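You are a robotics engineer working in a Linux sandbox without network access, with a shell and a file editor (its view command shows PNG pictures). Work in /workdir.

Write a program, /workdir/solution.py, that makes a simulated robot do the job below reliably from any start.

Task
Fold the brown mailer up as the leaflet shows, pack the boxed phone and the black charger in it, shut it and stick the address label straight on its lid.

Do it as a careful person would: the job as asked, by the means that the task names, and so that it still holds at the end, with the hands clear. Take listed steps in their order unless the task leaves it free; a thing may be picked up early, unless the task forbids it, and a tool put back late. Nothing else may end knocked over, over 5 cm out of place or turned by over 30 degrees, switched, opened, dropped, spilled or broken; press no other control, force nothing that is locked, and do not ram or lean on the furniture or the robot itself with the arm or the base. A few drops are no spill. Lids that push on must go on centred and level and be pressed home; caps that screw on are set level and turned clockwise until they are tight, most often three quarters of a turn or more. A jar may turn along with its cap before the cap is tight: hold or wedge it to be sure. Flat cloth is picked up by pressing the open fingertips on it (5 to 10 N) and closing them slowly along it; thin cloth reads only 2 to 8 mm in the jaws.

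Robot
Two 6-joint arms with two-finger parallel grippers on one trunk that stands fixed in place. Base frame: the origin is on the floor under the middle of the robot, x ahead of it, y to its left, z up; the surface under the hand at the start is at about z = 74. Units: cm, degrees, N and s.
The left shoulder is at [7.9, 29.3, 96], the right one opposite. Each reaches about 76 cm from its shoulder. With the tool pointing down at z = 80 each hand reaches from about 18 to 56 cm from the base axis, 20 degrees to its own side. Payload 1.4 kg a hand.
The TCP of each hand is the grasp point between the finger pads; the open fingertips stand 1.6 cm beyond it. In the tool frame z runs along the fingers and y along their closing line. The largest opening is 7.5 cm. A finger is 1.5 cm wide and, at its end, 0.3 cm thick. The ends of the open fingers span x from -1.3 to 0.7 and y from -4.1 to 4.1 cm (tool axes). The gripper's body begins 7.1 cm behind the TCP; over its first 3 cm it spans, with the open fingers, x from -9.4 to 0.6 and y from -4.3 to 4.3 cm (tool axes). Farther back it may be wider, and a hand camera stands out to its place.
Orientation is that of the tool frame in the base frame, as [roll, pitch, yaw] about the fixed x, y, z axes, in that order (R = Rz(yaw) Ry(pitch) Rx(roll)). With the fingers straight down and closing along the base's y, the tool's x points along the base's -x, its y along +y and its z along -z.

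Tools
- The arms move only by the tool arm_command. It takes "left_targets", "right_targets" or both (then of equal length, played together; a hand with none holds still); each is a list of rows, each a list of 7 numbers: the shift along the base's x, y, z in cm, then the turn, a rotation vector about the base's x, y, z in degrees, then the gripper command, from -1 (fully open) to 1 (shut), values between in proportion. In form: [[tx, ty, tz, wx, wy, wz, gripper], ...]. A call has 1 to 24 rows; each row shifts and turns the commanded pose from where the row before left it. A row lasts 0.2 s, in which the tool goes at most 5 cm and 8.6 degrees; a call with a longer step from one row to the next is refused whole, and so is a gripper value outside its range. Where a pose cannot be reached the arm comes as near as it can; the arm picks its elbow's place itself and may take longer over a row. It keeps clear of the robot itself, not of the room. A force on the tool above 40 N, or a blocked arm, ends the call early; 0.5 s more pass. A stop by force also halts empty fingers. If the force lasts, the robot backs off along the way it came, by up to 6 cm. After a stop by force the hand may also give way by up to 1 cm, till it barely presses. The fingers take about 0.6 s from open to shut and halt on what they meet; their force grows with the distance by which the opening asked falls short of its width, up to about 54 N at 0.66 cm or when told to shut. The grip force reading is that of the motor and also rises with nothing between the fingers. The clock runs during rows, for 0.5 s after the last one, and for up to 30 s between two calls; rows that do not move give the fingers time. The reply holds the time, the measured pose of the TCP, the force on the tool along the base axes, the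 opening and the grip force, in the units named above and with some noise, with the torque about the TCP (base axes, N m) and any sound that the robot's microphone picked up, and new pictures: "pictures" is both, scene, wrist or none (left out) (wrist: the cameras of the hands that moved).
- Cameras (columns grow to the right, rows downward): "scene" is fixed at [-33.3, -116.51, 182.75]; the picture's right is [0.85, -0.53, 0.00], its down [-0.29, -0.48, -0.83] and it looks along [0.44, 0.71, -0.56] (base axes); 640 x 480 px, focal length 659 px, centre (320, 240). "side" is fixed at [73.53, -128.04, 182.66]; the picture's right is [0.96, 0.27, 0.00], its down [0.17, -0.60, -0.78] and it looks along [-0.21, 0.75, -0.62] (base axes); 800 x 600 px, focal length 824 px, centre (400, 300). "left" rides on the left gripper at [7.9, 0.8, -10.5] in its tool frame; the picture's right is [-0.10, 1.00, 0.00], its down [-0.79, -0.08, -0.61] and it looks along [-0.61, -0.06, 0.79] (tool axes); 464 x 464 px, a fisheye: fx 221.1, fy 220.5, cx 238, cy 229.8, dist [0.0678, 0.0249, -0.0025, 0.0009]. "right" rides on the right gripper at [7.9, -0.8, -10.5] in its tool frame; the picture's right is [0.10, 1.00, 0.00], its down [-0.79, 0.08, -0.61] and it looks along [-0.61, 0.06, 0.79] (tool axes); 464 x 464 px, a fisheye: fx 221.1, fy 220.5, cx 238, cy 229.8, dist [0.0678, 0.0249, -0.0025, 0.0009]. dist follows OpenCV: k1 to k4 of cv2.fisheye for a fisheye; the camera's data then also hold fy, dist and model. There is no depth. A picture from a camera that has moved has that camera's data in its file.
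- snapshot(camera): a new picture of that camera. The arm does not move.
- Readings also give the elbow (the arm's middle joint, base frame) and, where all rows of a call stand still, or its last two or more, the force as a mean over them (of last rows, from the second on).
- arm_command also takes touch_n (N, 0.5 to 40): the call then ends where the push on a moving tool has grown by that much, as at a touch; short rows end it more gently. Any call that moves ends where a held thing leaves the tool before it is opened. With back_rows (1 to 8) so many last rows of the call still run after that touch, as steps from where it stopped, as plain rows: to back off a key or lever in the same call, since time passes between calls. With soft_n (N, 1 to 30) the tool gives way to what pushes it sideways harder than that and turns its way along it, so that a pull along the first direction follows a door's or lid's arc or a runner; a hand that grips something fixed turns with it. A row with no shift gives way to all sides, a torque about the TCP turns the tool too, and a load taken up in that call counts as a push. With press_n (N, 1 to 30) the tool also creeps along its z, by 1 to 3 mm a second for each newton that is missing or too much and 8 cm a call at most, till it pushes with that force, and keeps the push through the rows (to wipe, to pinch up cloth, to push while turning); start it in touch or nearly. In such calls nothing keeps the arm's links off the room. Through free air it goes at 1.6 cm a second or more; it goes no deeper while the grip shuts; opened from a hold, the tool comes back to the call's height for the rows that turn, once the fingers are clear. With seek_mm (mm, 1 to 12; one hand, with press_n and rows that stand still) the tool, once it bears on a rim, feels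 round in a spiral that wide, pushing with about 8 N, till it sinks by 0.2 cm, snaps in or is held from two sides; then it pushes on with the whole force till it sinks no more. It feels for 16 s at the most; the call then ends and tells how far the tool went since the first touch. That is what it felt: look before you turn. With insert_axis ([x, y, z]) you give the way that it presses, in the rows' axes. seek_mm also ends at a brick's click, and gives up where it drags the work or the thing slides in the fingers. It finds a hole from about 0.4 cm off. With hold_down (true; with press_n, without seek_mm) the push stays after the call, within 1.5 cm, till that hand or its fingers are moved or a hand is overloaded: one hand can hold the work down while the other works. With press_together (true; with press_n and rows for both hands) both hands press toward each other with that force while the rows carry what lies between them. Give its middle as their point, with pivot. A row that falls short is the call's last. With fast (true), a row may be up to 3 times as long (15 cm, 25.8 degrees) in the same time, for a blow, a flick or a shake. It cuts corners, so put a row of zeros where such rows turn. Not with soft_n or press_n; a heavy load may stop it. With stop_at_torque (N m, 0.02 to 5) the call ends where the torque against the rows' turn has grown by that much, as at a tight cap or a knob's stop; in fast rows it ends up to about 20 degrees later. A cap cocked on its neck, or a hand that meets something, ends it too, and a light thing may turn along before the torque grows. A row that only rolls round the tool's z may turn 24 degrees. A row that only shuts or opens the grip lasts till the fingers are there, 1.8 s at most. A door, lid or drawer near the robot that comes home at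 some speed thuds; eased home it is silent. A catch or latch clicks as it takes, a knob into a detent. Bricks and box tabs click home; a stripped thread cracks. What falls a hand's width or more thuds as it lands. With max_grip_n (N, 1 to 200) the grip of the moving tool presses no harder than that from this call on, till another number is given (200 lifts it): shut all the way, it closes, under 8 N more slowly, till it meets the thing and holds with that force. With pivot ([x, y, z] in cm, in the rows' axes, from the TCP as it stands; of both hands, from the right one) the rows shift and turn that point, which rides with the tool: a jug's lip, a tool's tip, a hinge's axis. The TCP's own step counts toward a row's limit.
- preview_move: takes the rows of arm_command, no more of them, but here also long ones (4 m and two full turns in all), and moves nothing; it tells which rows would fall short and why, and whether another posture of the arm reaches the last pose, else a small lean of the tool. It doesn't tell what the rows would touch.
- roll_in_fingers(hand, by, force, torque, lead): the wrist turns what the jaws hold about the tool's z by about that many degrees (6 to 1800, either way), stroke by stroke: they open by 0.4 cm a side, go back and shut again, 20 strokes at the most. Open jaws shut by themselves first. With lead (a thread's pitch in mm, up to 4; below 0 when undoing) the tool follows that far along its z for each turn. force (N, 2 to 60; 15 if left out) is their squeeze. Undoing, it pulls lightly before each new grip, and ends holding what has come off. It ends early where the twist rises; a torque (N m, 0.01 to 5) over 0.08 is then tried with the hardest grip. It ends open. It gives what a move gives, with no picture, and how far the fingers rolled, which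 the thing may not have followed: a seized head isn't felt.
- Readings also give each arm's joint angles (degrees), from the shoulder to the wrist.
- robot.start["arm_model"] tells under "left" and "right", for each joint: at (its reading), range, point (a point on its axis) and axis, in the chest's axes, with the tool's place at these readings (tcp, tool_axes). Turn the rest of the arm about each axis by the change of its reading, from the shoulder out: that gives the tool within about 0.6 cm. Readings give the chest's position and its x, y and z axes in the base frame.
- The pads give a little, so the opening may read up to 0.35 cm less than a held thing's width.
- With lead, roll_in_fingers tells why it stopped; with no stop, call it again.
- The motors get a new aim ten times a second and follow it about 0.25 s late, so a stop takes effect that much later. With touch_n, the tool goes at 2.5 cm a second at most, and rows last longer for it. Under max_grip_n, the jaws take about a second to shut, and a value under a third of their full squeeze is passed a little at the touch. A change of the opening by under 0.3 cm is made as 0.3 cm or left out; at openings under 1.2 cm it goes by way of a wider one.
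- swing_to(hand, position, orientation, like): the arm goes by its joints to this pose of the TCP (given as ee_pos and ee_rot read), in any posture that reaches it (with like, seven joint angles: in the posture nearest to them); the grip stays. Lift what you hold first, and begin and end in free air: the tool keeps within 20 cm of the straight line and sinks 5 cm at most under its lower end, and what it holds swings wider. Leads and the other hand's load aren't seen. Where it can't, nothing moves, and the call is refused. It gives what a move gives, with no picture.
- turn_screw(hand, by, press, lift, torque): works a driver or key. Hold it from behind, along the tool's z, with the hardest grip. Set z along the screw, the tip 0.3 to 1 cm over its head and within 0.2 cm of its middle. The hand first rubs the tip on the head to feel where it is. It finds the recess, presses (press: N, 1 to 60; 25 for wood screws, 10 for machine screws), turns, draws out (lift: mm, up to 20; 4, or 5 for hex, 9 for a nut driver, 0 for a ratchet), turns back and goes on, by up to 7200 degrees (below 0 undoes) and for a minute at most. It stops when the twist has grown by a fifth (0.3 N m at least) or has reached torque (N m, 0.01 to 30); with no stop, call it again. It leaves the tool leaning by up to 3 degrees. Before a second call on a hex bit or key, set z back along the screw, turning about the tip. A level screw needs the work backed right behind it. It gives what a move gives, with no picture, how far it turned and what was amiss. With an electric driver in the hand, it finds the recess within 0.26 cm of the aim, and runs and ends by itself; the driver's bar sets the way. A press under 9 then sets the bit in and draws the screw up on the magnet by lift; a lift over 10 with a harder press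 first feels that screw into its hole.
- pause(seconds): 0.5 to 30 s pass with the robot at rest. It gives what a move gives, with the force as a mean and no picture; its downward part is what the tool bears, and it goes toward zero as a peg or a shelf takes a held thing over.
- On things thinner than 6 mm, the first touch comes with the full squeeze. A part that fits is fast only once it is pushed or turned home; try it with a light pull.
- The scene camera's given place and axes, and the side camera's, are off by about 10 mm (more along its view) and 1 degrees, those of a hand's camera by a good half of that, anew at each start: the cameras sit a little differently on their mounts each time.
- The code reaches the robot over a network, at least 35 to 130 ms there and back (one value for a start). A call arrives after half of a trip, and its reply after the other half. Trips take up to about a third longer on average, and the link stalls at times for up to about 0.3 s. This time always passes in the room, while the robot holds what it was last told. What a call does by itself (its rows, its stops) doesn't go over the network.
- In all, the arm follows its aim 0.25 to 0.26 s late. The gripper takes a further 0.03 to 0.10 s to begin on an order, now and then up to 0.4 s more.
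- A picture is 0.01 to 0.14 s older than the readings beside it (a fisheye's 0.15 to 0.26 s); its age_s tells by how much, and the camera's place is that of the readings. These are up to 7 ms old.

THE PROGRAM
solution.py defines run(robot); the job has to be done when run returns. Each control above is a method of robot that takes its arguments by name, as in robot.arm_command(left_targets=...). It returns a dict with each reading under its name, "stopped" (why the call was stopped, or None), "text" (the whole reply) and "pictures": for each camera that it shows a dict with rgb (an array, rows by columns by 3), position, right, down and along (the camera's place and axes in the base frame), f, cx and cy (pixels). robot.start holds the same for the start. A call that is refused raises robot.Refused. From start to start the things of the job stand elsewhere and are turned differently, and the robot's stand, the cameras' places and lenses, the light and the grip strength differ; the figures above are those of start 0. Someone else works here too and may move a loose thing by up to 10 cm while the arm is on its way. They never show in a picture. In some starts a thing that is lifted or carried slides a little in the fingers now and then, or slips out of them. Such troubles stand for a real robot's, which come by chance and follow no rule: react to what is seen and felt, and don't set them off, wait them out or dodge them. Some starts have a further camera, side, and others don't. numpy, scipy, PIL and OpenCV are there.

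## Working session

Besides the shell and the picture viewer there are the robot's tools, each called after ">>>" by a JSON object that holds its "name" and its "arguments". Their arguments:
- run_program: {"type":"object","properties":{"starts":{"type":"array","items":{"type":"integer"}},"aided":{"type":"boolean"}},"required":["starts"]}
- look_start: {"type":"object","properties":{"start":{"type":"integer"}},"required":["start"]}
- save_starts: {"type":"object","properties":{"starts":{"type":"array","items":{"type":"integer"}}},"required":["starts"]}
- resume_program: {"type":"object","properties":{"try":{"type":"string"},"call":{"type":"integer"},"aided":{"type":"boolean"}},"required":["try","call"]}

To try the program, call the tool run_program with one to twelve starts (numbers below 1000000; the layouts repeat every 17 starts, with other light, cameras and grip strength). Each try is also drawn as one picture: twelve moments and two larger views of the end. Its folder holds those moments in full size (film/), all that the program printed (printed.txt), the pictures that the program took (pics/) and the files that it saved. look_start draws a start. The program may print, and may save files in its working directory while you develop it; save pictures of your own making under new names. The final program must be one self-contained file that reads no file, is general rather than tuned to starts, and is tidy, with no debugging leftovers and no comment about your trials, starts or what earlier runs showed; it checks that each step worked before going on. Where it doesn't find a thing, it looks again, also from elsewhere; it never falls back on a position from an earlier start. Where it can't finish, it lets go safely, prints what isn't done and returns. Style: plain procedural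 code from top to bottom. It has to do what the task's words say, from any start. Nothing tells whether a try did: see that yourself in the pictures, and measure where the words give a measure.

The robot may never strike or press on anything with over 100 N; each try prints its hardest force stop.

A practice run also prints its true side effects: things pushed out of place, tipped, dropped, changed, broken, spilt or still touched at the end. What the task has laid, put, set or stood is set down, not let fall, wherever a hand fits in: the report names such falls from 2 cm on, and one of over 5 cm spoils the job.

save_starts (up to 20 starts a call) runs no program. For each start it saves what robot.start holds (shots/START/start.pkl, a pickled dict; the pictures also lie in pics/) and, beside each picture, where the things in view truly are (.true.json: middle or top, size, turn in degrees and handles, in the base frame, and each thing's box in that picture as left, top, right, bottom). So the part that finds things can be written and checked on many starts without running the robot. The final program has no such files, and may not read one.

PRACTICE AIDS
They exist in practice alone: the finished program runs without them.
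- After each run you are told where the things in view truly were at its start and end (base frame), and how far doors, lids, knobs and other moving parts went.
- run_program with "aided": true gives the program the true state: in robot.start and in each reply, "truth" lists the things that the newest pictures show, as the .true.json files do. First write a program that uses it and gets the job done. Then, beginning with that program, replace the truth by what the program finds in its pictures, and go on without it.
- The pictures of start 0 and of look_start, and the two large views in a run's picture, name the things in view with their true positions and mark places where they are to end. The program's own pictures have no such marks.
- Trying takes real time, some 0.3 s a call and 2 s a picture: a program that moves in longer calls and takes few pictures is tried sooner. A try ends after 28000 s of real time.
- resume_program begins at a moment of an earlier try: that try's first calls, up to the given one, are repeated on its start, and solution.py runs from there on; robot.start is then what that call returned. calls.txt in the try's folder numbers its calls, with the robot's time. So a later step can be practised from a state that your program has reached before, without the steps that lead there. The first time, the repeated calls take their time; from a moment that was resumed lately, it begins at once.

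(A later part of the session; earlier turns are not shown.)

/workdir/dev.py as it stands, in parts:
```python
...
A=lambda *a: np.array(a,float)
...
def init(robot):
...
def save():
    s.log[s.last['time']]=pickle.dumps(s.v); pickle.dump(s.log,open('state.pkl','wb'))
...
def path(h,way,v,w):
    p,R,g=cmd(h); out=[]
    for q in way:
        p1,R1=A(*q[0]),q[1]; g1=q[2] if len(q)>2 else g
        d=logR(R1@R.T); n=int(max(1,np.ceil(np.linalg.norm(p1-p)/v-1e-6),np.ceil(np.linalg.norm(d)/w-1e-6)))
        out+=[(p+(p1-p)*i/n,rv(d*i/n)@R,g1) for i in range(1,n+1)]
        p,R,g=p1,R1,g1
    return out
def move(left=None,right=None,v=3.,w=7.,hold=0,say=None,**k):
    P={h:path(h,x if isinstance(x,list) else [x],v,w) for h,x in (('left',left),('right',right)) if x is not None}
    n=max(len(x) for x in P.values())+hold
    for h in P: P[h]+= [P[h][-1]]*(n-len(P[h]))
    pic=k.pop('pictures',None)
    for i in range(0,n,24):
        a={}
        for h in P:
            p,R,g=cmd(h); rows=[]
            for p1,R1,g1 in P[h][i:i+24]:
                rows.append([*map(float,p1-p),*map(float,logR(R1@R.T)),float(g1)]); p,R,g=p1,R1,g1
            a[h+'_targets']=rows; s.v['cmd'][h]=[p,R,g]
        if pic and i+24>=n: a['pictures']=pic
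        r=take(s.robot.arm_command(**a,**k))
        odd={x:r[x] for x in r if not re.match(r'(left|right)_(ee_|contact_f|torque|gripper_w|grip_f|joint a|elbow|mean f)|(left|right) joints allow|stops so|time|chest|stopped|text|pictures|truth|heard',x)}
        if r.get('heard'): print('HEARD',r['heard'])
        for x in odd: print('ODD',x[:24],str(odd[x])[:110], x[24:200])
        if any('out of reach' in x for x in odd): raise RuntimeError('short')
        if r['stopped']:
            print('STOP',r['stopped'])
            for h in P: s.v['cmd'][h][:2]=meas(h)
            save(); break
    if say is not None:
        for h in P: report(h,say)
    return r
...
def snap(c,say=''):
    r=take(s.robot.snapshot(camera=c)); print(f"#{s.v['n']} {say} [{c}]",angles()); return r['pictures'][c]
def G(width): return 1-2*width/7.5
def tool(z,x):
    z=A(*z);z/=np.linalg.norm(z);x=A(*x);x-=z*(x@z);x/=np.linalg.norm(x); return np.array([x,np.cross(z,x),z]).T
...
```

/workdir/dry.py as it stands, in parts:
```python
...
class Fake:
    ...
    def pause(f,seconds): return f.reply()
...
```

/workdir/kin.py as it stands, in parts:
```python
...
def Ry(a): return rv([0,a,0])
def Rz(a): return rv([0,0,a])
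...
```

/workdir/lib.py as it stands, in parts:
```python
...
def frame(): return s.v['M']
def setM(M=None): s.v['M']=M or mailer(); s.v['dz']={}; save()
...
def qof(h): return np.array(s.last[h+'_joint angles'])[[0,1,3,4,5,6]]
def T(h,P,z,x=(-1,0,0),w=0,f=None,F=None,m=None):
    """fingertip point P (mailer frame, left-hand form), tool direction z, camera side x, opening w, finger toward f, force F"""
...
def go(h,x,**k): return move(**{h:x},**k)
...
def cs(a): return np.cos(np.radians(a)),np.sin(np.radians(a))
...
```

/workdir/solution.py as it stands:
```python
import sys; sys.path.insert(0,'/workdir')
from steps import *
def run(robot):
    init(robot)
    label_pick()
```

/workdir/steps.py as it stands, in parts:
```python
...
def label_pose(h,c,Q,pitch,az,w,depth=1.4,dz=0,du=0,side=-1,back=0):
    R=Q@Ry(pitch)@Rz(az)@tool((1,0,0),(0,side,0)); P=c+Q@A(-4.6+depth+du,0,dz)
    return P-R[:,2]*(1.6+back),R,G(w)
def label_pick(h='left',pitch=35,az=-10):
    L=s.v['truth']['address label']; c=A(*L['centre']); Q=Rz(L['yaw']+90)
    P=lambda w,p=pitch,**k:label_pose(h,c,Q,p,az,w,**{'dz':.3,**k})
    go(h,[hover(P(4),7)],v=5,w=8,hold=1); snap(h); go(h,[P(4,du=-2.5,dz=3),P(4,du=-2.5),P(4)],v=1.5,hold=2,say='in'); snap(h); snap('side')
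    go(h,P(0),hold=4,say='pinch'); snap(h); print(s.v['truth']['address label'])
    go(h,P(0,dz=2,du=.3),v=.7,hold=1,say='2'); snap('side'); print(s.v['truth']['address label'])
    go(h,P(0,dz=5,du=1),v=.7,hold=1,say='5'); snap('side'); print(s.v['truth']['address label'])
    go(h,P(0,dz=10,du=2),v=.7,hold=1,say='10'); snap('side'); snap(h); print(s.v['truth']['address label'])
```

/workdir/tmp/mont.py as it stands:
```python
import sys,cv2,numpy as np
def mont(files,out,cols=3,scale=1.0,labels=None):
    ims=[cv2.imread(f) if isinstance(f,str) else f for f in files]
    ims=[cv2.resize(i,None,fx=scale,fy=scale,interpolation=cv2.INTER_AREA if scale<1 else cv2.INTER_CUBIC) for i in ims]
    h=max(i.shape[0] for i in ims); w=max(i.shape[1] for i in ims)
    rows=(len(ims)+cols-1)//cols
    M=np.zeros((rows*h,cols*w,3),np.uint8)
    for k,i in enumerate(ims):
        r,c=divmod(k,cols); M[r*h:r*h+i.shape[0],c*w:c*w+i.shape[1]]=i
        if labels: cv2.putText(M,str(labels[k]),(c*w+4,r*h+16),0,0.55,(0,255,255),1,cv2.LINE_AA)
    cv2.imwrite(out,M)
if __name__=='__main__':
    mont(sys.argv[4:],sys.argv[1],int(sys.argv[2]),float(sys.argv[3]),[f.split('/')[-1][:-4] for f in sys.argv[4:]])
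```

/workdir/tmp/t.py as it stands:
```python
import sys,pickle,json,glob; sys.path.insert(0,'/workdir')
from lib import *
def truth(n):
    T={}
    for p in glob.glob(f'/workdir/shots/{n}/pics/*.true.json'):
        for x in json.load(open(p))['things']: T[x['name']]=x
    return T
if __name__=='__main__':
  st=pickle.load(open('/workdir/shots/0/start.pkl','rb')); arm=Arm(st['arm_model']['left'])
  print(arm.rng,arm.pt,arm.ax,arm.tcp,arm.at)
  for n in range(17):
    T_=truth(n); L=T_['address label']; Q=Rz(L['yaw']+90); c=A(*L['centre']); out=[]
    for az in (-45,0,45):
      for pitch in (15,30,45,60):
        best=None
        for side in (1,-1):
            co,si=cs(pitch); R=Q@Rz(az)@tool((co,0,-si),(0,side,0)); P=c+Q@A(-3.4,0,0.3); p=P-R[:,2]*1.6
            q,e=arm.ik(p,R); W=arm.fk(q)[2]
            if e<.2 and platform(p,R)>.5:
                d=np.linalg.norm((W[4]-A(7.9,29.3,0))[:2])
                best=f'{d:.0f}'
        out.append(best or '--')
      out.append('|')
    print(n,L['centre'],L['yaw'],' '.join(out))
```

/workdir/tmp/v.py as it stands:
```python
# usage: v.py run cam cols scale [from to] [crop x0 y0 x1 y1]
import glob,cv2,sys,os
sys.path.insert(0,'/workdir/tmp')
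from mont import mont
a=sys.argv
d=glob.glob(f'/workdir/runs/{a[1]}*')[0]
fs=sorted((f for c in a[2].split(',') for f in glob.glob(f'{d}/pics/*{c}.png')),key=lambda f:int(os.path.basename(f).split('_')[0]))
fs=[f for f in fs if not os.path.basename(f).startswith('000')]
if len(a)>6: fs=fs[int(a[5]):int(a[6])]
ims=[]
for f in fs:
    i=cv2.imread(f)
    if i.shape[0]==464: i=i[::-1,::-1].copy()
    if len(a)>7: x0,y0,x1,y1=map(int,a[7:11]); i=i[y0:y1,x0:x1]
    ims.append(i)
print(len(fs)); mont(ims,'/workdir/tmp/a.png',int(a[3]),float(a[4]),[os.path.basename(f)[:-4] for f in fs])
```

View /workdir/tmp/a.png

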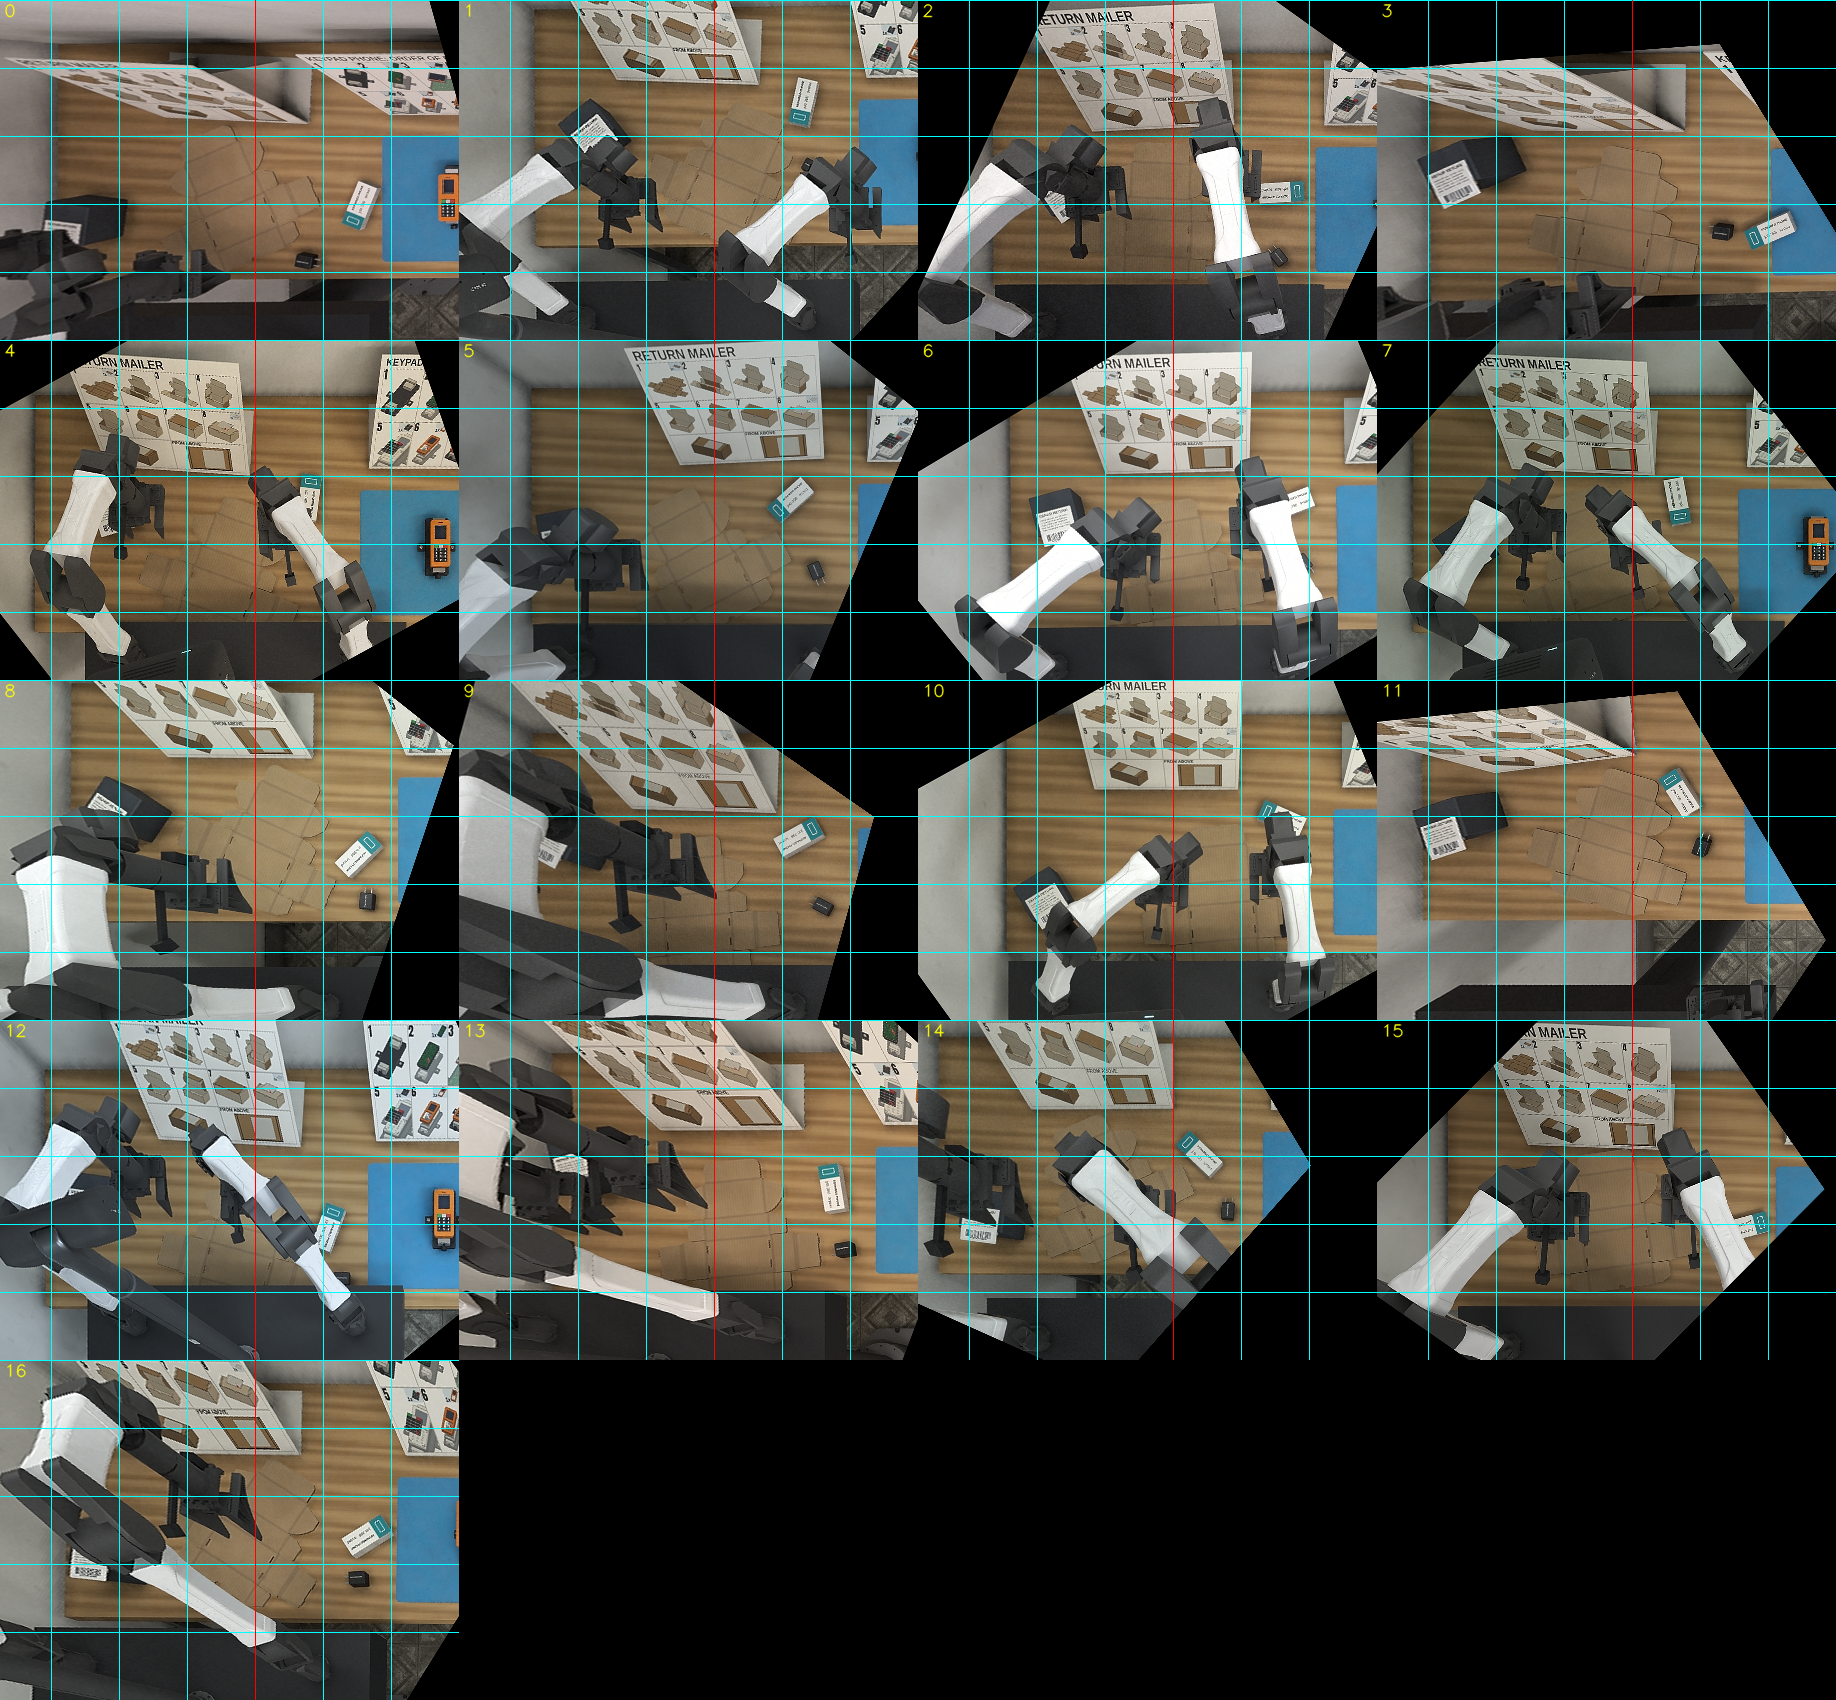

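```bash
cd /workdir
python - <<'E'
import re
s=open('/workdir/steps.py').read()
s=s.replace("P=c+Q@A(-4.6+depth+du,0,dz)","P=c+Q@A(-4.6+depth+du,-2.,dz)").replace("def label_pick(h='left',pitch=35,az=-10):","def label_pick(h='left',pitch=35,az=15):")
open('/workdir/steps.py','w').write(s)
s=open('/workdir/dev.py').read()
s=s.replace("            save(); break","            save()\n            if 'blocked' in r['stopped']: raise RuntimeError('blocked')\n            break")
open('/workdir/dev.py','w').write(s)
E
python dry.py 064 314
```

```text
dry ok
```

>>> {"name": "resume_program", "arguments": {"try": "064_start0", "call": 321, "aided": true}}

```text
start 0: the program ran to its end; ended at 451 s after 14 calls; force stops 0; side effects: parcel label is still touched; black charger was let fall 2 cm into its place; picture: runs/066_start0/film.png
truly, at the start (base frame, cm): brown mailer middle [36.8, 4.6, 74.1], turned -67.0 degrees; boxed phone middle [41.8, -31.6, 74.8], turned -22.0 degrees; brown mailer inside top [37.1, 4.8, 74.3], turned -67.0 degrees; black charger middle [25.6, -16.5, 75.0], turned -101.0 degrees; address label middle [35.1, 44.9, 81.5], turned -98.0 degrees; brown mailer left outer wall middle [31.7, 16.7, 74.1], turned to -0.0 degrees (shut 90.0, open 0.0); brown mailer right front ear middle [33.5, -9.6, 74.1], turned to -0.0 degrees (shut 90.0, open 0.0); brown mailer left back ear middle [40.0, 18.9, 74.1], turned to 0.0 degrees (shut 90.0, open 0.0); brown mailer left wall top middle [30.3, 20.0, 74.1], turned to 0.0 degrees (shut 90.0, open 0.0); brown mailer left inner wall middle [29.0, 23.3, 74.1], turned to 0.0 degrees (shut 90.0, open 0.0); brown mailer left front ear middle [24.3, 12.3, 74.1], turned to -0.0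 degrees (shut 90.0, open 0.0); brown mailer back wall middle [44.8, 8.0, 74.1], turned to -0.0 degrees (shut 90.0, open 0.0); brown mailer right outer wall middle [41.8, -7.4, 74.1], turned to -0.0 degrees (shut 90.0, open 0.0); brown mailer right wall top middle [43.2, -10.8, 74.1], turned to 0.0 degrees (shut 90.0, open 0.0); brown mailer left lid wing middle [48.3, 21.5, 74.1], turned to 0.0 degrees (shut 90.0, open 0.0); brown mailer right inner wall middle [44.6, -14.0, 74.1], turned to 0.0 degrees (shut 90.0, open 0.0)
truly, at the end (base frame, cm): address label middle [36.8, 44.8, 90.8], turned -97.0 degrees; label feeder middle [34.1, 43.5, 77.7], turned -97.0 degrees; brown mailer right wall top middle [36.7, -3.7, 80.7], turned to 81.2 degrees (shut 90.0, open 0.0); brown mailer right outer wall middle [36.7, -4.0, 77.4], turned to 89.6 degrees (shut 90.0, open 0.0); brown mailer left wall top middle [38.0, 15.3, 80.7], turned to 81.8 degrees (shut 90.0, open 0.0); brown mailer left outer wall middle [38.0, 15.6, 77.4], turned to 89.6 degrees (shut 90.0, open 0.0); brown mailer left inner wall middle [37.9, 14.9, 77.6], turned to 97.5 degrees (shut 90.0, open 0.0); brown mailer lid middle [37.4, 5.8, 80.4], turned to 91.3 degrees (shut 90.0, open 0.0); brown mailer front wall middle [31.9, 6.2, 77.4], turned to 89.2 degrees (shut 90.0, open 0.0); brown mailer tuck flap middle [32.2, 6.1, 77.3], turned to 88.3 degrees (shut 90.0, open 0.0); brown mailer back wall middle [42.7, 5.5, 77.4], turned to 91.2 degrees (shut 90.0, open 0.0); key mat middle [41.9, -59.5, 78.7], turned -90.0 degrees; inner frame middle [44.8, -59.5, 78.1], turned -90.0 degrees; front cover middle [44.8, -59.5, 78.2], turned -90.0 degrees; phone body middle [44.8, -59.5, 77.4], turned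 -90.0 degrees; new display middle [47.8, -59.5, 77.9], turned -90.0 degrees
truly, parts that move: brown mailer left outer wall turns from 90 (shut) to 0 (open) degrees: -0 at the start, -0 to 89.6 on the way, 89.6 at the end; brown mailer right front ear turns from 90 (shut) to 0 (open) degrees: -0 at the start, -0 to -0 on the way, -0 at the end; brown mailer left back ear turns from 90 (shut) to 0 (open) degrees: 0 at the start, 0 to 0 on the way, 0 at the end; brown mailer left wall top turns from 90 (shut) to 0 (open) degrees: 0 at the start, 0 to 81.8 on the way, 81.8 at the end; brown mailer left inner wall turns from 90 (shut) to 0 (open) degrees: 0 at the start, 0 to 97.5 on the way, 97.5 at the end; brown mailer left front ear turns from 90 (shut) to 0 (open) degrees: -0 at the start, -0 to -0 on the way, -0 at the end; brown mailer back wall turns from 90 (shut) to 0 (open) degrees: -0 at the start, -0 to 91.2 on the way, 91.2 at the end; brown mailer right outer wall turns from 90 (shut) to 0 (open) degrees: -0 at the start, -0 to 89.6 on the way, 89.6 at the end
resumed 437.1 437.0
#314  [left] bw=91 fw=89 l=91 liw=98 low=90 lwt=82 row=90 rwt=81 tf=88
#315 in l lag [-0.13 -0.31  0.06] [-0.  0. -0.] F [-1. -2.  1.] w 4.0 
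#316  [left] bw=91 fw=89 l=91 liw=98 low=90 lwt=82 row=90 rwt=81 tf=88
#317  [side] bw=91 fw=89 l=91 liw=98 low=90 lwt=82 row=90 rwt=81 tf=88
#318 pinch l lag [ 0.15 -0.18  0.43] [-1. -1. -0.] F [-3. -1.  2.] w 0.03 
#319  [left] bw=91 fw=89 l=91 liw=98 low=90 lwt=82 row=90 rwt=81 tf=88
{'name': 'address label', 'centre': [35.3, 44.9, 82.3], 'size': [9.6, 9.2, 0.0], 'yaw': -98.0, 'tilt': 0, 'foot_top_z': [81.4, 83.2]}
#320 2 l lag [-0.24 -0.16 -0.98] [-0.  2.  1.] F [  8.   1. -10.] w 0.03 
#321  [side] bw=91 fw=89 l=91 liw=98 low=90 lwt=82 row=90 rwt=81 tf=88
{'name': 'address label', 'centre': [35.2, 44.9, 82.4], 'size': [9.6, 9.2, 0.0], 'yaw': -97.0, 'tilt': 0, 'foot_top_z': [81.4, 83.4]}
#322 5 l lag [-2.17 -0.64 -3.54] [-1.  9.  2.] F [  4.   2. -16.] w 0.03 
#323  [side] bw=91 fw=89 l=91 liw=98 low=90 lwt=82 row=90 rwt=81 tf=88
{'name': 'address label', 'centre': [33.7, 44.4, 82.6], 'size': [9.6, 9.2, 0.0], 'yaw': -96.0, 'tilt': 0, 'foot_top_z': [81.4, 83.7]}
#324 10 l lag [-0.79 -0.27 -1.58] [-1.  4.  1.] F [ 0. -1. -1.] w 0.03 
#325  [side] bw=91 fw=89 l=91 liw=98 low=90 lwt=82 row=90 rwt=81 tf=88
#326  [left] bw=91 fw=89 l=91 liw=98 low=90 lwt=82 row=90 rwt=81 tf=88
{'name': 'address label', 'centre': [36.7, 44.8, 90.8], 'size': [9.6, 9.2, 0.0], 'yaw': -97.0, 'tilt': 5, 'foot_top_z': [89.7, 91.9]}
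```

```bash
cd /workdir; python tmp/v.py 066 left 4 1.0; cp tmp/a.png tmp/b.png; python tmp/v.py 066 side 4 3 1 5 350 100 510 240; python - <<'E'
import cv2,numpy as np
a=cv2.imread('/workdir/tmp/a.png');b=cv2.imread('/workdir/tmp/b.png'); w=max(a.shape[1],b.shape[1])
cv2.imwrite('/workdir/tmp/a.png',np.vstack([np.pad(x,((0,0),(0,w-x.shape[1]),(0,0))) for x in (b,a)]))
E
```

```text
4
4
```

View /workdir/tmp/a.png

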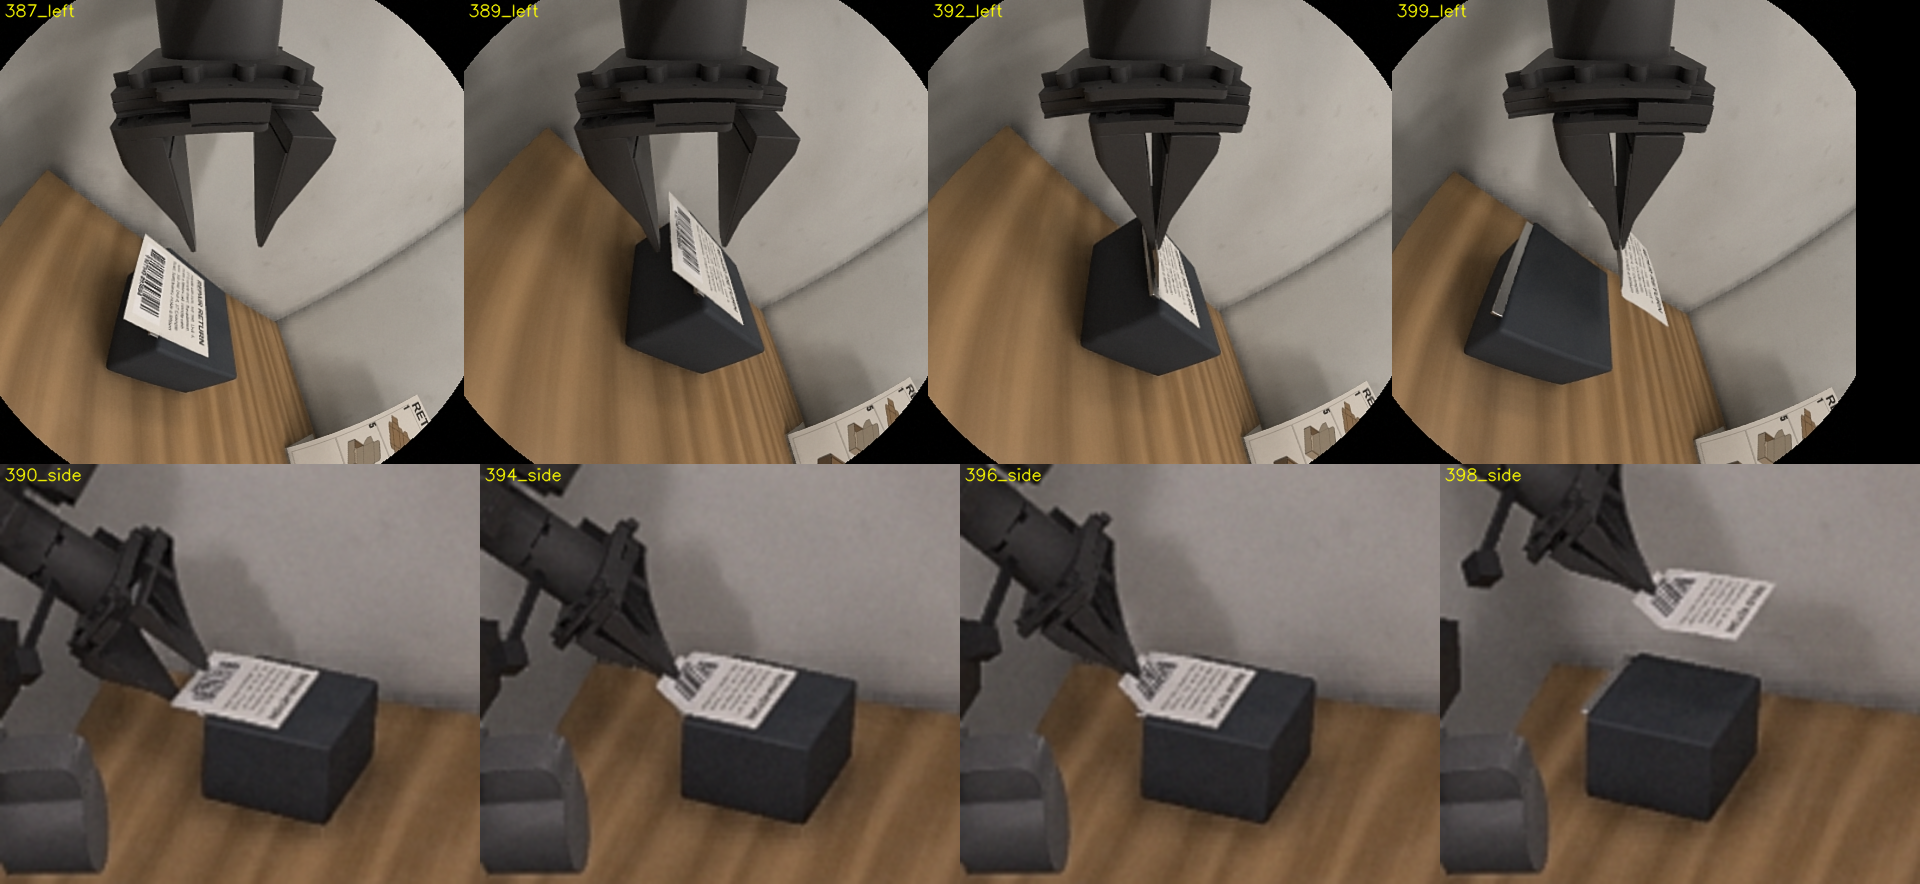

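```bash
cd /workdir; tail -15 runs/066*/calls.txt | tr '\n' ';'; cat >> steps.py <<'E'
def FF(h,t,F):
    p,R,g=t; r=R[:,2]*1.6; F=A(*F); q,e=s.arm[h].ik(p,R,qof(h)); J=s.arm[h].jac(q); d=J@((J.T@np.r_[F,np.cross(r,F)])/100/K)
    return p+d[:3],rv(np.degrees(d[3:]))@R,g
def lab():
    t=s.v['truth']['address label']; f=s.v['truth'].get('label feeder',{}); print('   L',t['centre'],t['yaw'],t['tilt'],t['foot_top_z'],'feeder',f.get('centre'))
E
cat > solution.py <<'E'
import sys; sys.path.insert(0,'/workdir')
from steps import *
def run(robot):
    init(robot); h='left'; c=A(35.1,44.9,81.5); Q=Rz(-8)
    P=lambda p=35,**k:label_pose(h,c,Q,p,15,0,**{'dz':.6,**k})
    for N in (2,4,6,8):
        go(h,FF(h,P(),Q@A(-N,0,N*.2)),v=.7,hold=2,say=str(N)); snap('side'); lab()
E
python dry.py 066 319
```

```text
321 437.1 s snapshot;322 440.2 s arm_command;323 440.2 s snapshot;324 442.8 s arm_command;325 442.9 s snapshot;326 443.0 s snapshot;327 444.8 s arm_command;328 444.9 s snapshot;329 446.3 s arm_command;330 446.4 s snapshot;331 448.2 s arm_command;332 448.2 s snapshot;333 450.6 s arm_command;334 450.7 s snapshot;335 450.8 s snapshot;dry ok
```

>>> {"name": "resume_program", "arguments": {"try": "066_start0", "call": 328, "aided": true}}

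```text
start 0: the program ran to its end; ended at 450 s after 8 calls; force stops 0; side effects: parcel label is still touched; black charger was let fall 2 cm into its place; picture: runs/067_start0/film.png
truly, at the start (base frame, cm): brown mailer middle [36.8, 4.6, 74.1], turned -67.0 degrees; boxed phone middle [41.8, -31.6, 74.8], turned -22.0 degrees; brown mailer inside top [37.1, 4.8, 74.3], turned -67.0 degrees; black charger middle [25.6, -16.5, 75.0], turned -101.0 degrees; address label middle [35.1, 44.9, 81.5], turned -98.0 degrees; brown mailer left outer wall middle [31.7, 16.7, 74.1], turned to -0.0 degrees (shut 90.0, open 0.0); brown mailer right front ear middle [33.5, -9.6, 74.1], turned to -0.0 degrees (shut 90.0, open 0.0); brown mailer left back ear middle [40.0, 18.9, 74.1], turned to 0.0 degrees (shut 90.0, open 0.0); brown mailer left wall top middle [30.3, 20.0, 74.1], turned to 0.0 degrees (shut 90.0, open 0.0); brown mailer left inner wall middle [29.0, 23.3, 74.1], turned to 0.0 degrees (shut 90.0, open 0.0); brown mailer left front ear middle [24.3, 12.3, 74.1], turned to -0.0 degrees (shut 90.0, open 0.0); brown mailer back wall middle [44.8, 8.0, 74.1], turned to -0.0 degrees (shut 90.0, open 0.0); brown mailer right outer wall middle [41.8, -7.4, 74.1], turned to -0.0 degrees (shut 90.0, open 0.0); brown mailer right wall top middle [43.2, -10.8, 74.1], turned to 0.0 degrees (shut 90.0, open 0.0); brown mailer left lid wing middle [48.3, 21.5, 74.1], turned to 0.0 degrees (shut 90.0, open 0.0); brown mailer right inner wall middle [44.6, -14.0, 74.1], turned to 0.0 degrees (shut 90.0, open 0.0)
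truly, at the end (base frame, cm): address label middle [35.3, 44.9, 82.3], turned -98.0 degrees; label feeder middle [38.7, 44.4, 77.7], turned -98.0 degrees; brown mailer right wall top middle [36.7, -3.7, 80.7], turned to 81.2 degrees (shut 90.0, open 0.0); brown mailer right outer wall middle [36.7, -4.0, 77.4], turned to 89.6 degrees (shut 90.0, open 0.0); brown mailer left wall top middle [38.0, 15.3, 80.7], turned to 81.8 degrees (shut 90.0, open 0.0); brown mailer left outer wall middle [38.0, 15.6, 77.4], turned to 89.6 degrees (shut 90.0, open 0.0); brown mailer left inner wall middle [37.9, 14.9, 77.6], turned to 97.5 degrees (shut 90.0, open 0.0); brown mailer lid middle [37.4, 5.8, 80.4], turned to 91.3 degrees (shut 90.0, open 0.0); brown mailer front wall middle [31.9, 6.2, 77.4], turned to 89.2 degrees (shut 90.0, open 0.0); brown mailer tuck flap middle [32.2, 6.1, 77.3], turned to 88.3 degrees (shut 90.0, open 0.0); brown mailer back wall middle [42.7, 5.5, 77.4], turned to 91.2 degrees (shut 90.0, open 0.0); key mat middle [41.9, -59.5, 78.7], turned -90.0 degrees; inner frame middle [44.8, -59.5, 78.1], turned -90.0 degrees; front cover middle [44.8, -59.5, 78.2], turned -90.0 degrees; phone body middle [44.8, -59.5, 77.4], turned -90.0 degrees; new display middle [47.8, -59.5, 77.9], turned -90.0 degrees
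truly, parts that move: brown mailer left outer wall turns from 90 (shut) to 0 (open) degrees: -0 at the start, -0 to 89.6 on the way, 89.6 at the end; brown mailer right front ear turns from 90 (shut) to 0 (open) degrees: -0 at the start, -0 to -0 on the way, -0 at the end; brown mailer left back ear turns from 90 (shut) to 0 (open) degrees: 0 at the start, 0 to 0 on the way, 0 at the end; brown mailer left wall top turns from 90 (shut) to 0 (open) degrees: 0 at the start, 0 to 81.8 on the way, 81.8 at the end; brown mailer left inner wall turns from 90 (shut) to 0 (open) degrees: 0 at the start, 0 to 97.5 on the way, 97.5 at the end; brown mailer left front ear turns from 90 (shut) to 0 (open) degrees: -0 at the start, -0 to -0 on the way, -0 at the end; brown mailer back wall turns from 90 (shut) to 0 (open) degrees: -0 at the start, -0 to 91.2 on the way, 91.2 at the end; brown mailer right outer wall turns from 90 (shut) to 0 (open) degrees: -0 at the start, -0 to 89.6 on the way, 89.6 at the end
resumed 444.9 444.8
#319 2 l lag [ 0.34 -0.17  0.4 ] [-0. -1. -1.] F [ 2. -0. -3.] w 0.03 
#320  [side] bw=91 fw=89 l=91 liw=98 low=90 lwt=82 row=90 rwt=81 tf=88
   L [35.3, 44.9, 82.3] -98.0 0 [81.4, 83.2] feeder [38.7, 44.4, 77.7]
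#321 4 l lag [ 0.58 -0.17  0.66] [-0. -2. -1.] F [ 3.  1. -1.] w 0.03 
#322  [side] bw=91 fw=89 l=91 liw=98 low=90 lwt=82 row=90 rwt=81 tf=88
   L [35.3, 44.9, 82.3] -98.0 0 [81.4, 83.3] feeder [38.7, 44.4, 77.7]
#323 6 l lag [ 0.81 -0.17  0.89] [-0. -2. -1.] F [ 3. -2.  3.] w 0.03 
#324  [side] bw=91 fw=89 l=91 liw=98 low=90 lwt=82 row=90 rwt=81 tf=88
   L [35.3, 44.9, 82.3] -98.0 0 [81.4, 83.3] feeder [38.7, 44.4, 77.7]
#325 8 l lag [ 1.04 -0.21  1.13] [ 0. -3. -2.] F [ 5. -1.  1.] w 0.03 
#326  [side] bw=91 fw=89 l=91 liw=98 low=90 lwt=82 row=90 rwt=81 tf=88
   L [35.3, 44.9, 82.3] -98.0 0 [81.4, 83.3] feeder [38.7, 44.4, 77.7]
```

```bash
cd /workdir; cat > solution.py <<'E'
import sys; sys.path.insert(0,'/workdir')
from steps import *
def run(robot):
    init(robot); h='left'; c=A(35.1,44.9,81.5); Q=Rz(-8)
    def P(p,dz=0,du=0):
        R=Q@Ry(p)@Rz(15)@tool((1,0,0),(0,-1,0)); co,n=cs(p); return c+Q@A(-1.53-1.5*co+du,-2,1.5*n+dz)-R[:,2]*1.6,R,1
    for p in (50,65,80):
        go(h,FF(h,P(p),Q@A(0,0,2)),v=.7,hold=2,say=str(p)); snap(h); lab()
    for N in (4,7,10,13):
        go(h,FF(h,P(80),Q@A(N*.3,0,N)),v=.7,hold=2,say=str(N)); snap(h); lab()
    go(h,P(80,5,2),v=.7,hold=2,say='5'); snap(h); lab()
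    go(h,P(45,9,2),v=.7,hold=2,say='9'); snap(h); lab()
    robot.pause(seconds=8); snap(h); lab()
E
sed -i 's/print(f"#{s.v\[.n.\]} {say} \[{c}\]",angles())/print(f"#{s.v['"'n'"']} {say} [{c}]",angles() if say else "")/' dev.py; grep -n "def snap" -A2 dev.py; python dry.py 066 319
```

```text
82:def snap(c,say=''):
83-    r=take(s.robot.snapshot(camera=c)); print(f"#{s.v['n']} {say} [{c}]",angles() if say else ""); return r['pictures'][c]
84-def G(width): return 1-2*width/7.5
dry ok
```

>>> {"name": "resume_program", "arguments": {"try": "066_start0", "call": 328, "aided": true}}

```text
start 0: the program ran to its end; ended at 470 s after 20 calls; force stops 0; side effects: black charger was let fall 2 cm into its place; picture: runs/068_start0/film.png
truly, at the start (base frame, cm): brown mailer middle [36.8, 4.6, 74.1], turned -67.0 degrees; boxed phone middle [41.8, -31.6, 74.8], turned -22.0 degrees; brown mailer inside top [37.1, 4.8, 74.3], turned -67.0 degrees; black charger middle [25.6, -16.5, 75.0], turned -101.0 degrees; address label middle [35.1, 44.9, 81.5], turned -98.0 degrees; brown mailer left outer wall middle [31.7, 16.7, 74.1], turned to -0.0 degrees (shut 90.0, open 0.0); brown mailer right front ear middle [33.5, -9.6, 74.1], turned to -0.0 degrees (shut 90.0, open 0.0); brown mailer left back ear middle [40.0, 18.9, 74.1], turned to 0.0 degrees (shut 90.0, open 0.0); brown mailer left wall top middle [30.3, 20.0, 74.1], turned to 0.0 degrees (shut 90.0, open 0.0); brown mailer left inner wall middle [29.0, 23.3, 74.1], turned to 0.0 degrees (shut 90.0, open 0.0); brown mailer left front ear middle [24.3, 12.3, 74.1], turned to -0.0 degrees (shut 90.0, open 0.0); brown mailer back wall middle [44.8, 8.0, 74.1], turned to -0.0 degrees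 (shut 90.0, open 0.0); brown mailer right outer wall middle [41.8, -7.4, 74.1], turned to -0.0 degrees (shut 90.0, open 0.0); brown mailer right wall top middle [43.2, -10.8, 74.1], turned to 0.0 degrees (shut 90.0, open 0.0); brown mailer left lid wing middle [48.3, 21.5, 74.1], turned to 0.0 degrees (shut 90.0, open 0.0); brown mailer right inner wall middle [44.6, -14.0, 74.1], turned to 0.0 degrees (shut 90.0, open 0.0)
truly, at the end (base frame, cm): address label middle [35.1, 44.9, 81.5], turned -98.0 degrees; label feeder middle [38.8, 44.4, 77.7], turned -98.0 degrees; brown mailer right wall top middle [36.7, -3.7, 80.7], turned to 81.2 degrees (shut 90.0, open 0.0); brown mailer right outer wall middle [36.7, -4.0, 77.4], turned to 89.6 degrees (shut 90.0, open 0.0); brown mailer left wall top middle [38.0, 15.3, 80.7], turned to 81.8 degrees (shut 90.0, open 0.0); brown mailer left outer wall middle [38.0, 15.6, 77.4], turned to 89.6 degrees (shut 90.0, open 0.0); brown mailer left inner wall middle [37.9, 14.9, 77.6], turned to 97.5 degrees (shut 90.0, open 0.0); brown mailer lid middle [37.4, 5.8, 80.4], turned to 91.3 degrees (shut 90.0, open 0.0); brown mailer front wall middle [31.9, 6.2, 77.4], turned to 89.2 degrees (shut 90.0, open 0.0); brown mailer tuck flap middle [32.2, 6.1, 77.3], turned to 88.3 degrees (shut 90.0, open 0.0); brown mailer back wall middle [42.7, 5.5, 77.4], turned to 91.2 degrees (shut 90.0, open 0.0); key mat middle [41.9, -59.5, 78.7], turned -90.0 degrees; inner frame middle [44.8, -59.5, 78.1], turned -90.0 degrees; front cover middle [44.8, -59.5, 78.2], turned -90.0 degrees; phone body middle [44.8, -59.5, 77.4], turned -90.0 degrees; new display middle [47.8, -59.5, 77.9], turned -90.0 degrees
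truly, parts that move: brown mailer left outer wall turns from 90 (shut) to 0 (open) degrees: -0 at the start, -0 to 89.6 on the way, 89.6 at the end; brown mailer right front ear turns from 90 (shut) to 0 (open) degrees: -0 at the start, -0 to -0 on the way, -0 at the end; brown mailer left back ear turns from 90 (shut) to 0 (open) degrees: 0 at the start, 0 to 0 on the way, 0 at the end; brown mailer left wall top turns from 90 (shut) to 0 (open) degrees: 0 at the start, 0 to 81.8 on the way, 81.8 at the end; brown mailer left inner wall turns from 90 (shut) to 0 (open) degrees: 0 at the start, 0 to 97.5 on the way, 97.5 at the end; brown mailer left front ear turns from 90 (shut) to 0 (open) degrees: -0 at the start, -0 to -0 on the way, -0 at the end; brown mailer back wall turns from 90 (shut) to 0 (open) degrees: -0 at the start, -0 to 91.2 on the way, 91.2 at the end; brown mailer right outer wall turns from 90 (shut) to 0 (open) degrees: -0 at the start, -0 to 89.6 on the way, 89.6 at the end
resumed 444.9 444.8
#319 50 l lag [-0.81 -0.53 -0.56] [-2.  2.  0.] F [-6. -1.  2.] w 0.03 
#320  [left] 
   L [35.5, 44.9, 82.6] -98.0 0 [81.4, 83.9] feeder [38.7, 44.4, 77.7]
#321 65 l lag [-0.8  -0.53 -0.3 ] [-1.  2.  0.] F [-4. -1.  0.] w 0.03 
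#322  [left] 
   L [35.5, 44.9, 82.9] -98.0 0 [81.4, 84.3] feeder [38.7, 44.4, 77.7]
#323 80 l lag [-0.63 -0.37 -0.02] [-1.  1.  0.] F [-3. -2.  0.] w 0.03 
#324  [left] 
   L [35.5, 44.9, 83.0] -98.0 0 [81.4, 84.6] feeder [38.7, 44.4, 77.7]
#325 4 l lag [-1.76 -0.67 -0.68] [-1.  4.  0.] F [-3. -2. -0.] w 0.03 
#326  [left] 
   L [35.5, 44.9, 83.0] -98.0 0 [81.4, 84.6] feeder [38.7, 44.4, 77.7]
#327 7 l lag [-2.94 -1.02 -1.49] [-2.  7.  0.] F [-4. -1. -1.] w 0.03 
#328  [left] 
   L [35.5, 44.9, 83.0] -98.0 0 [81.4, 84.6] feeder [38.7, 44.4, 77.7]
#329 10 l lag [-4.15 -1.33 -2.28] [-3. 10.  0.] F [-5. -0. -2.] w 0.03 
#330  [left] 
   L [35.5, 44.9, 83.0] -98.0 0 [81.4, 84.6] feeder [38.7, 44.4, 77.7]
#331 13 l lag [-5.35 -1.65 -3.09] [-3. 13.  0.] F [-8. -1. -2.] w 0.03 
#332  [left] 
   L [35.5, 44.9, 83.0] -98.0 0 [81.4, 84.6] feeder [38.7, 44.4, 77.7]
STOP stopped in row 7 (left hand): the held thing left the tool; the commanded pose is now the measured one
#333 5 l lag [0. 0. 0.] [0. 0. 0.] F [ 2.  1. -0.] w 0.0 
#334  [left] 
   L [35.1, 44.9, 81.5] -98.0 0 [81.4, 81.6] feeder [38.8, 44.4, 77.7]
#335 9 l lag [-0.07  0.04 -0.  ] [-0.  0. -0.] F [1. 1. 2.] w 0.0 
#336  [left] 
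   L [35.1, 44.9, 81.5] -98.0 0 [81.4, 81.6] feeder [38.8, 44.4, 77.7]
#337  [left] 
   L [35.1, 44.9, 81.5] -98.0 0 [81.4, 81.6] feeder [38.8, 44.4, 77.7]
```

```bash
cd /workdir; cat > solution.py <<'E'
import sys; sys.path.insert(0,'/workdir')
from steps import *
def run(robot):
    init(robot); h='left'; setM()
    robot.pause(seconds=5); snap('side'); lab()
    o,Q=frame()
    def P(p,dz=0,du=0,dv=0,w=0):
        R=Q@Ry(p)@Rz(15)@tool((1,0,0),(0,-1,0)); return o+Q@A(-3.2+du,-3.8+dv,6.8+dz)-R[:,2]*1.6,R,G(w)
    go(h,P(35,10,5,25),v=3,hold=1); snap('side'); lab()
    go(h,P(20,10,5,15),v=3,hold=1); snap('side'); lab()
    go(h,P(55,10,5,15),v=3,hold=1); snap('side'); lab()
    go(h,P(35,7,0,0),v=3,hold=1); snap('side'); snap(h); lab()
E
python dry.py 066 326;  python tmp/v.py 068 left 5 .8 0 10 30 100 400 464
```

```text
dry ok
10run 12 {'left reach': (6, 8.6, array([ 65.,  12., 130.,  21., 145., 118.]))}
```

View /workdir/tmp/a.png

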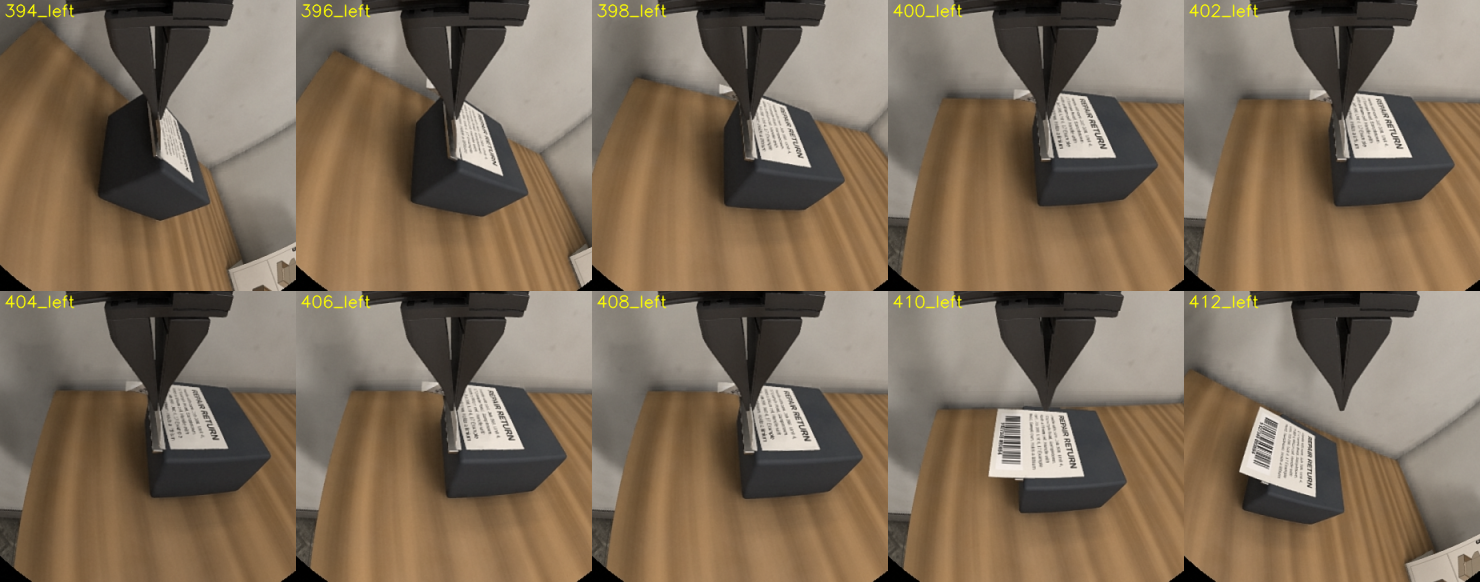

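```bash
cd /workdir; sed -i 's/    o,Q=frame()/    o,Q=frame(); Q=Q@Rz(-30)/' solution.py; python dry.py 066 326
```

```text
dry ok
```

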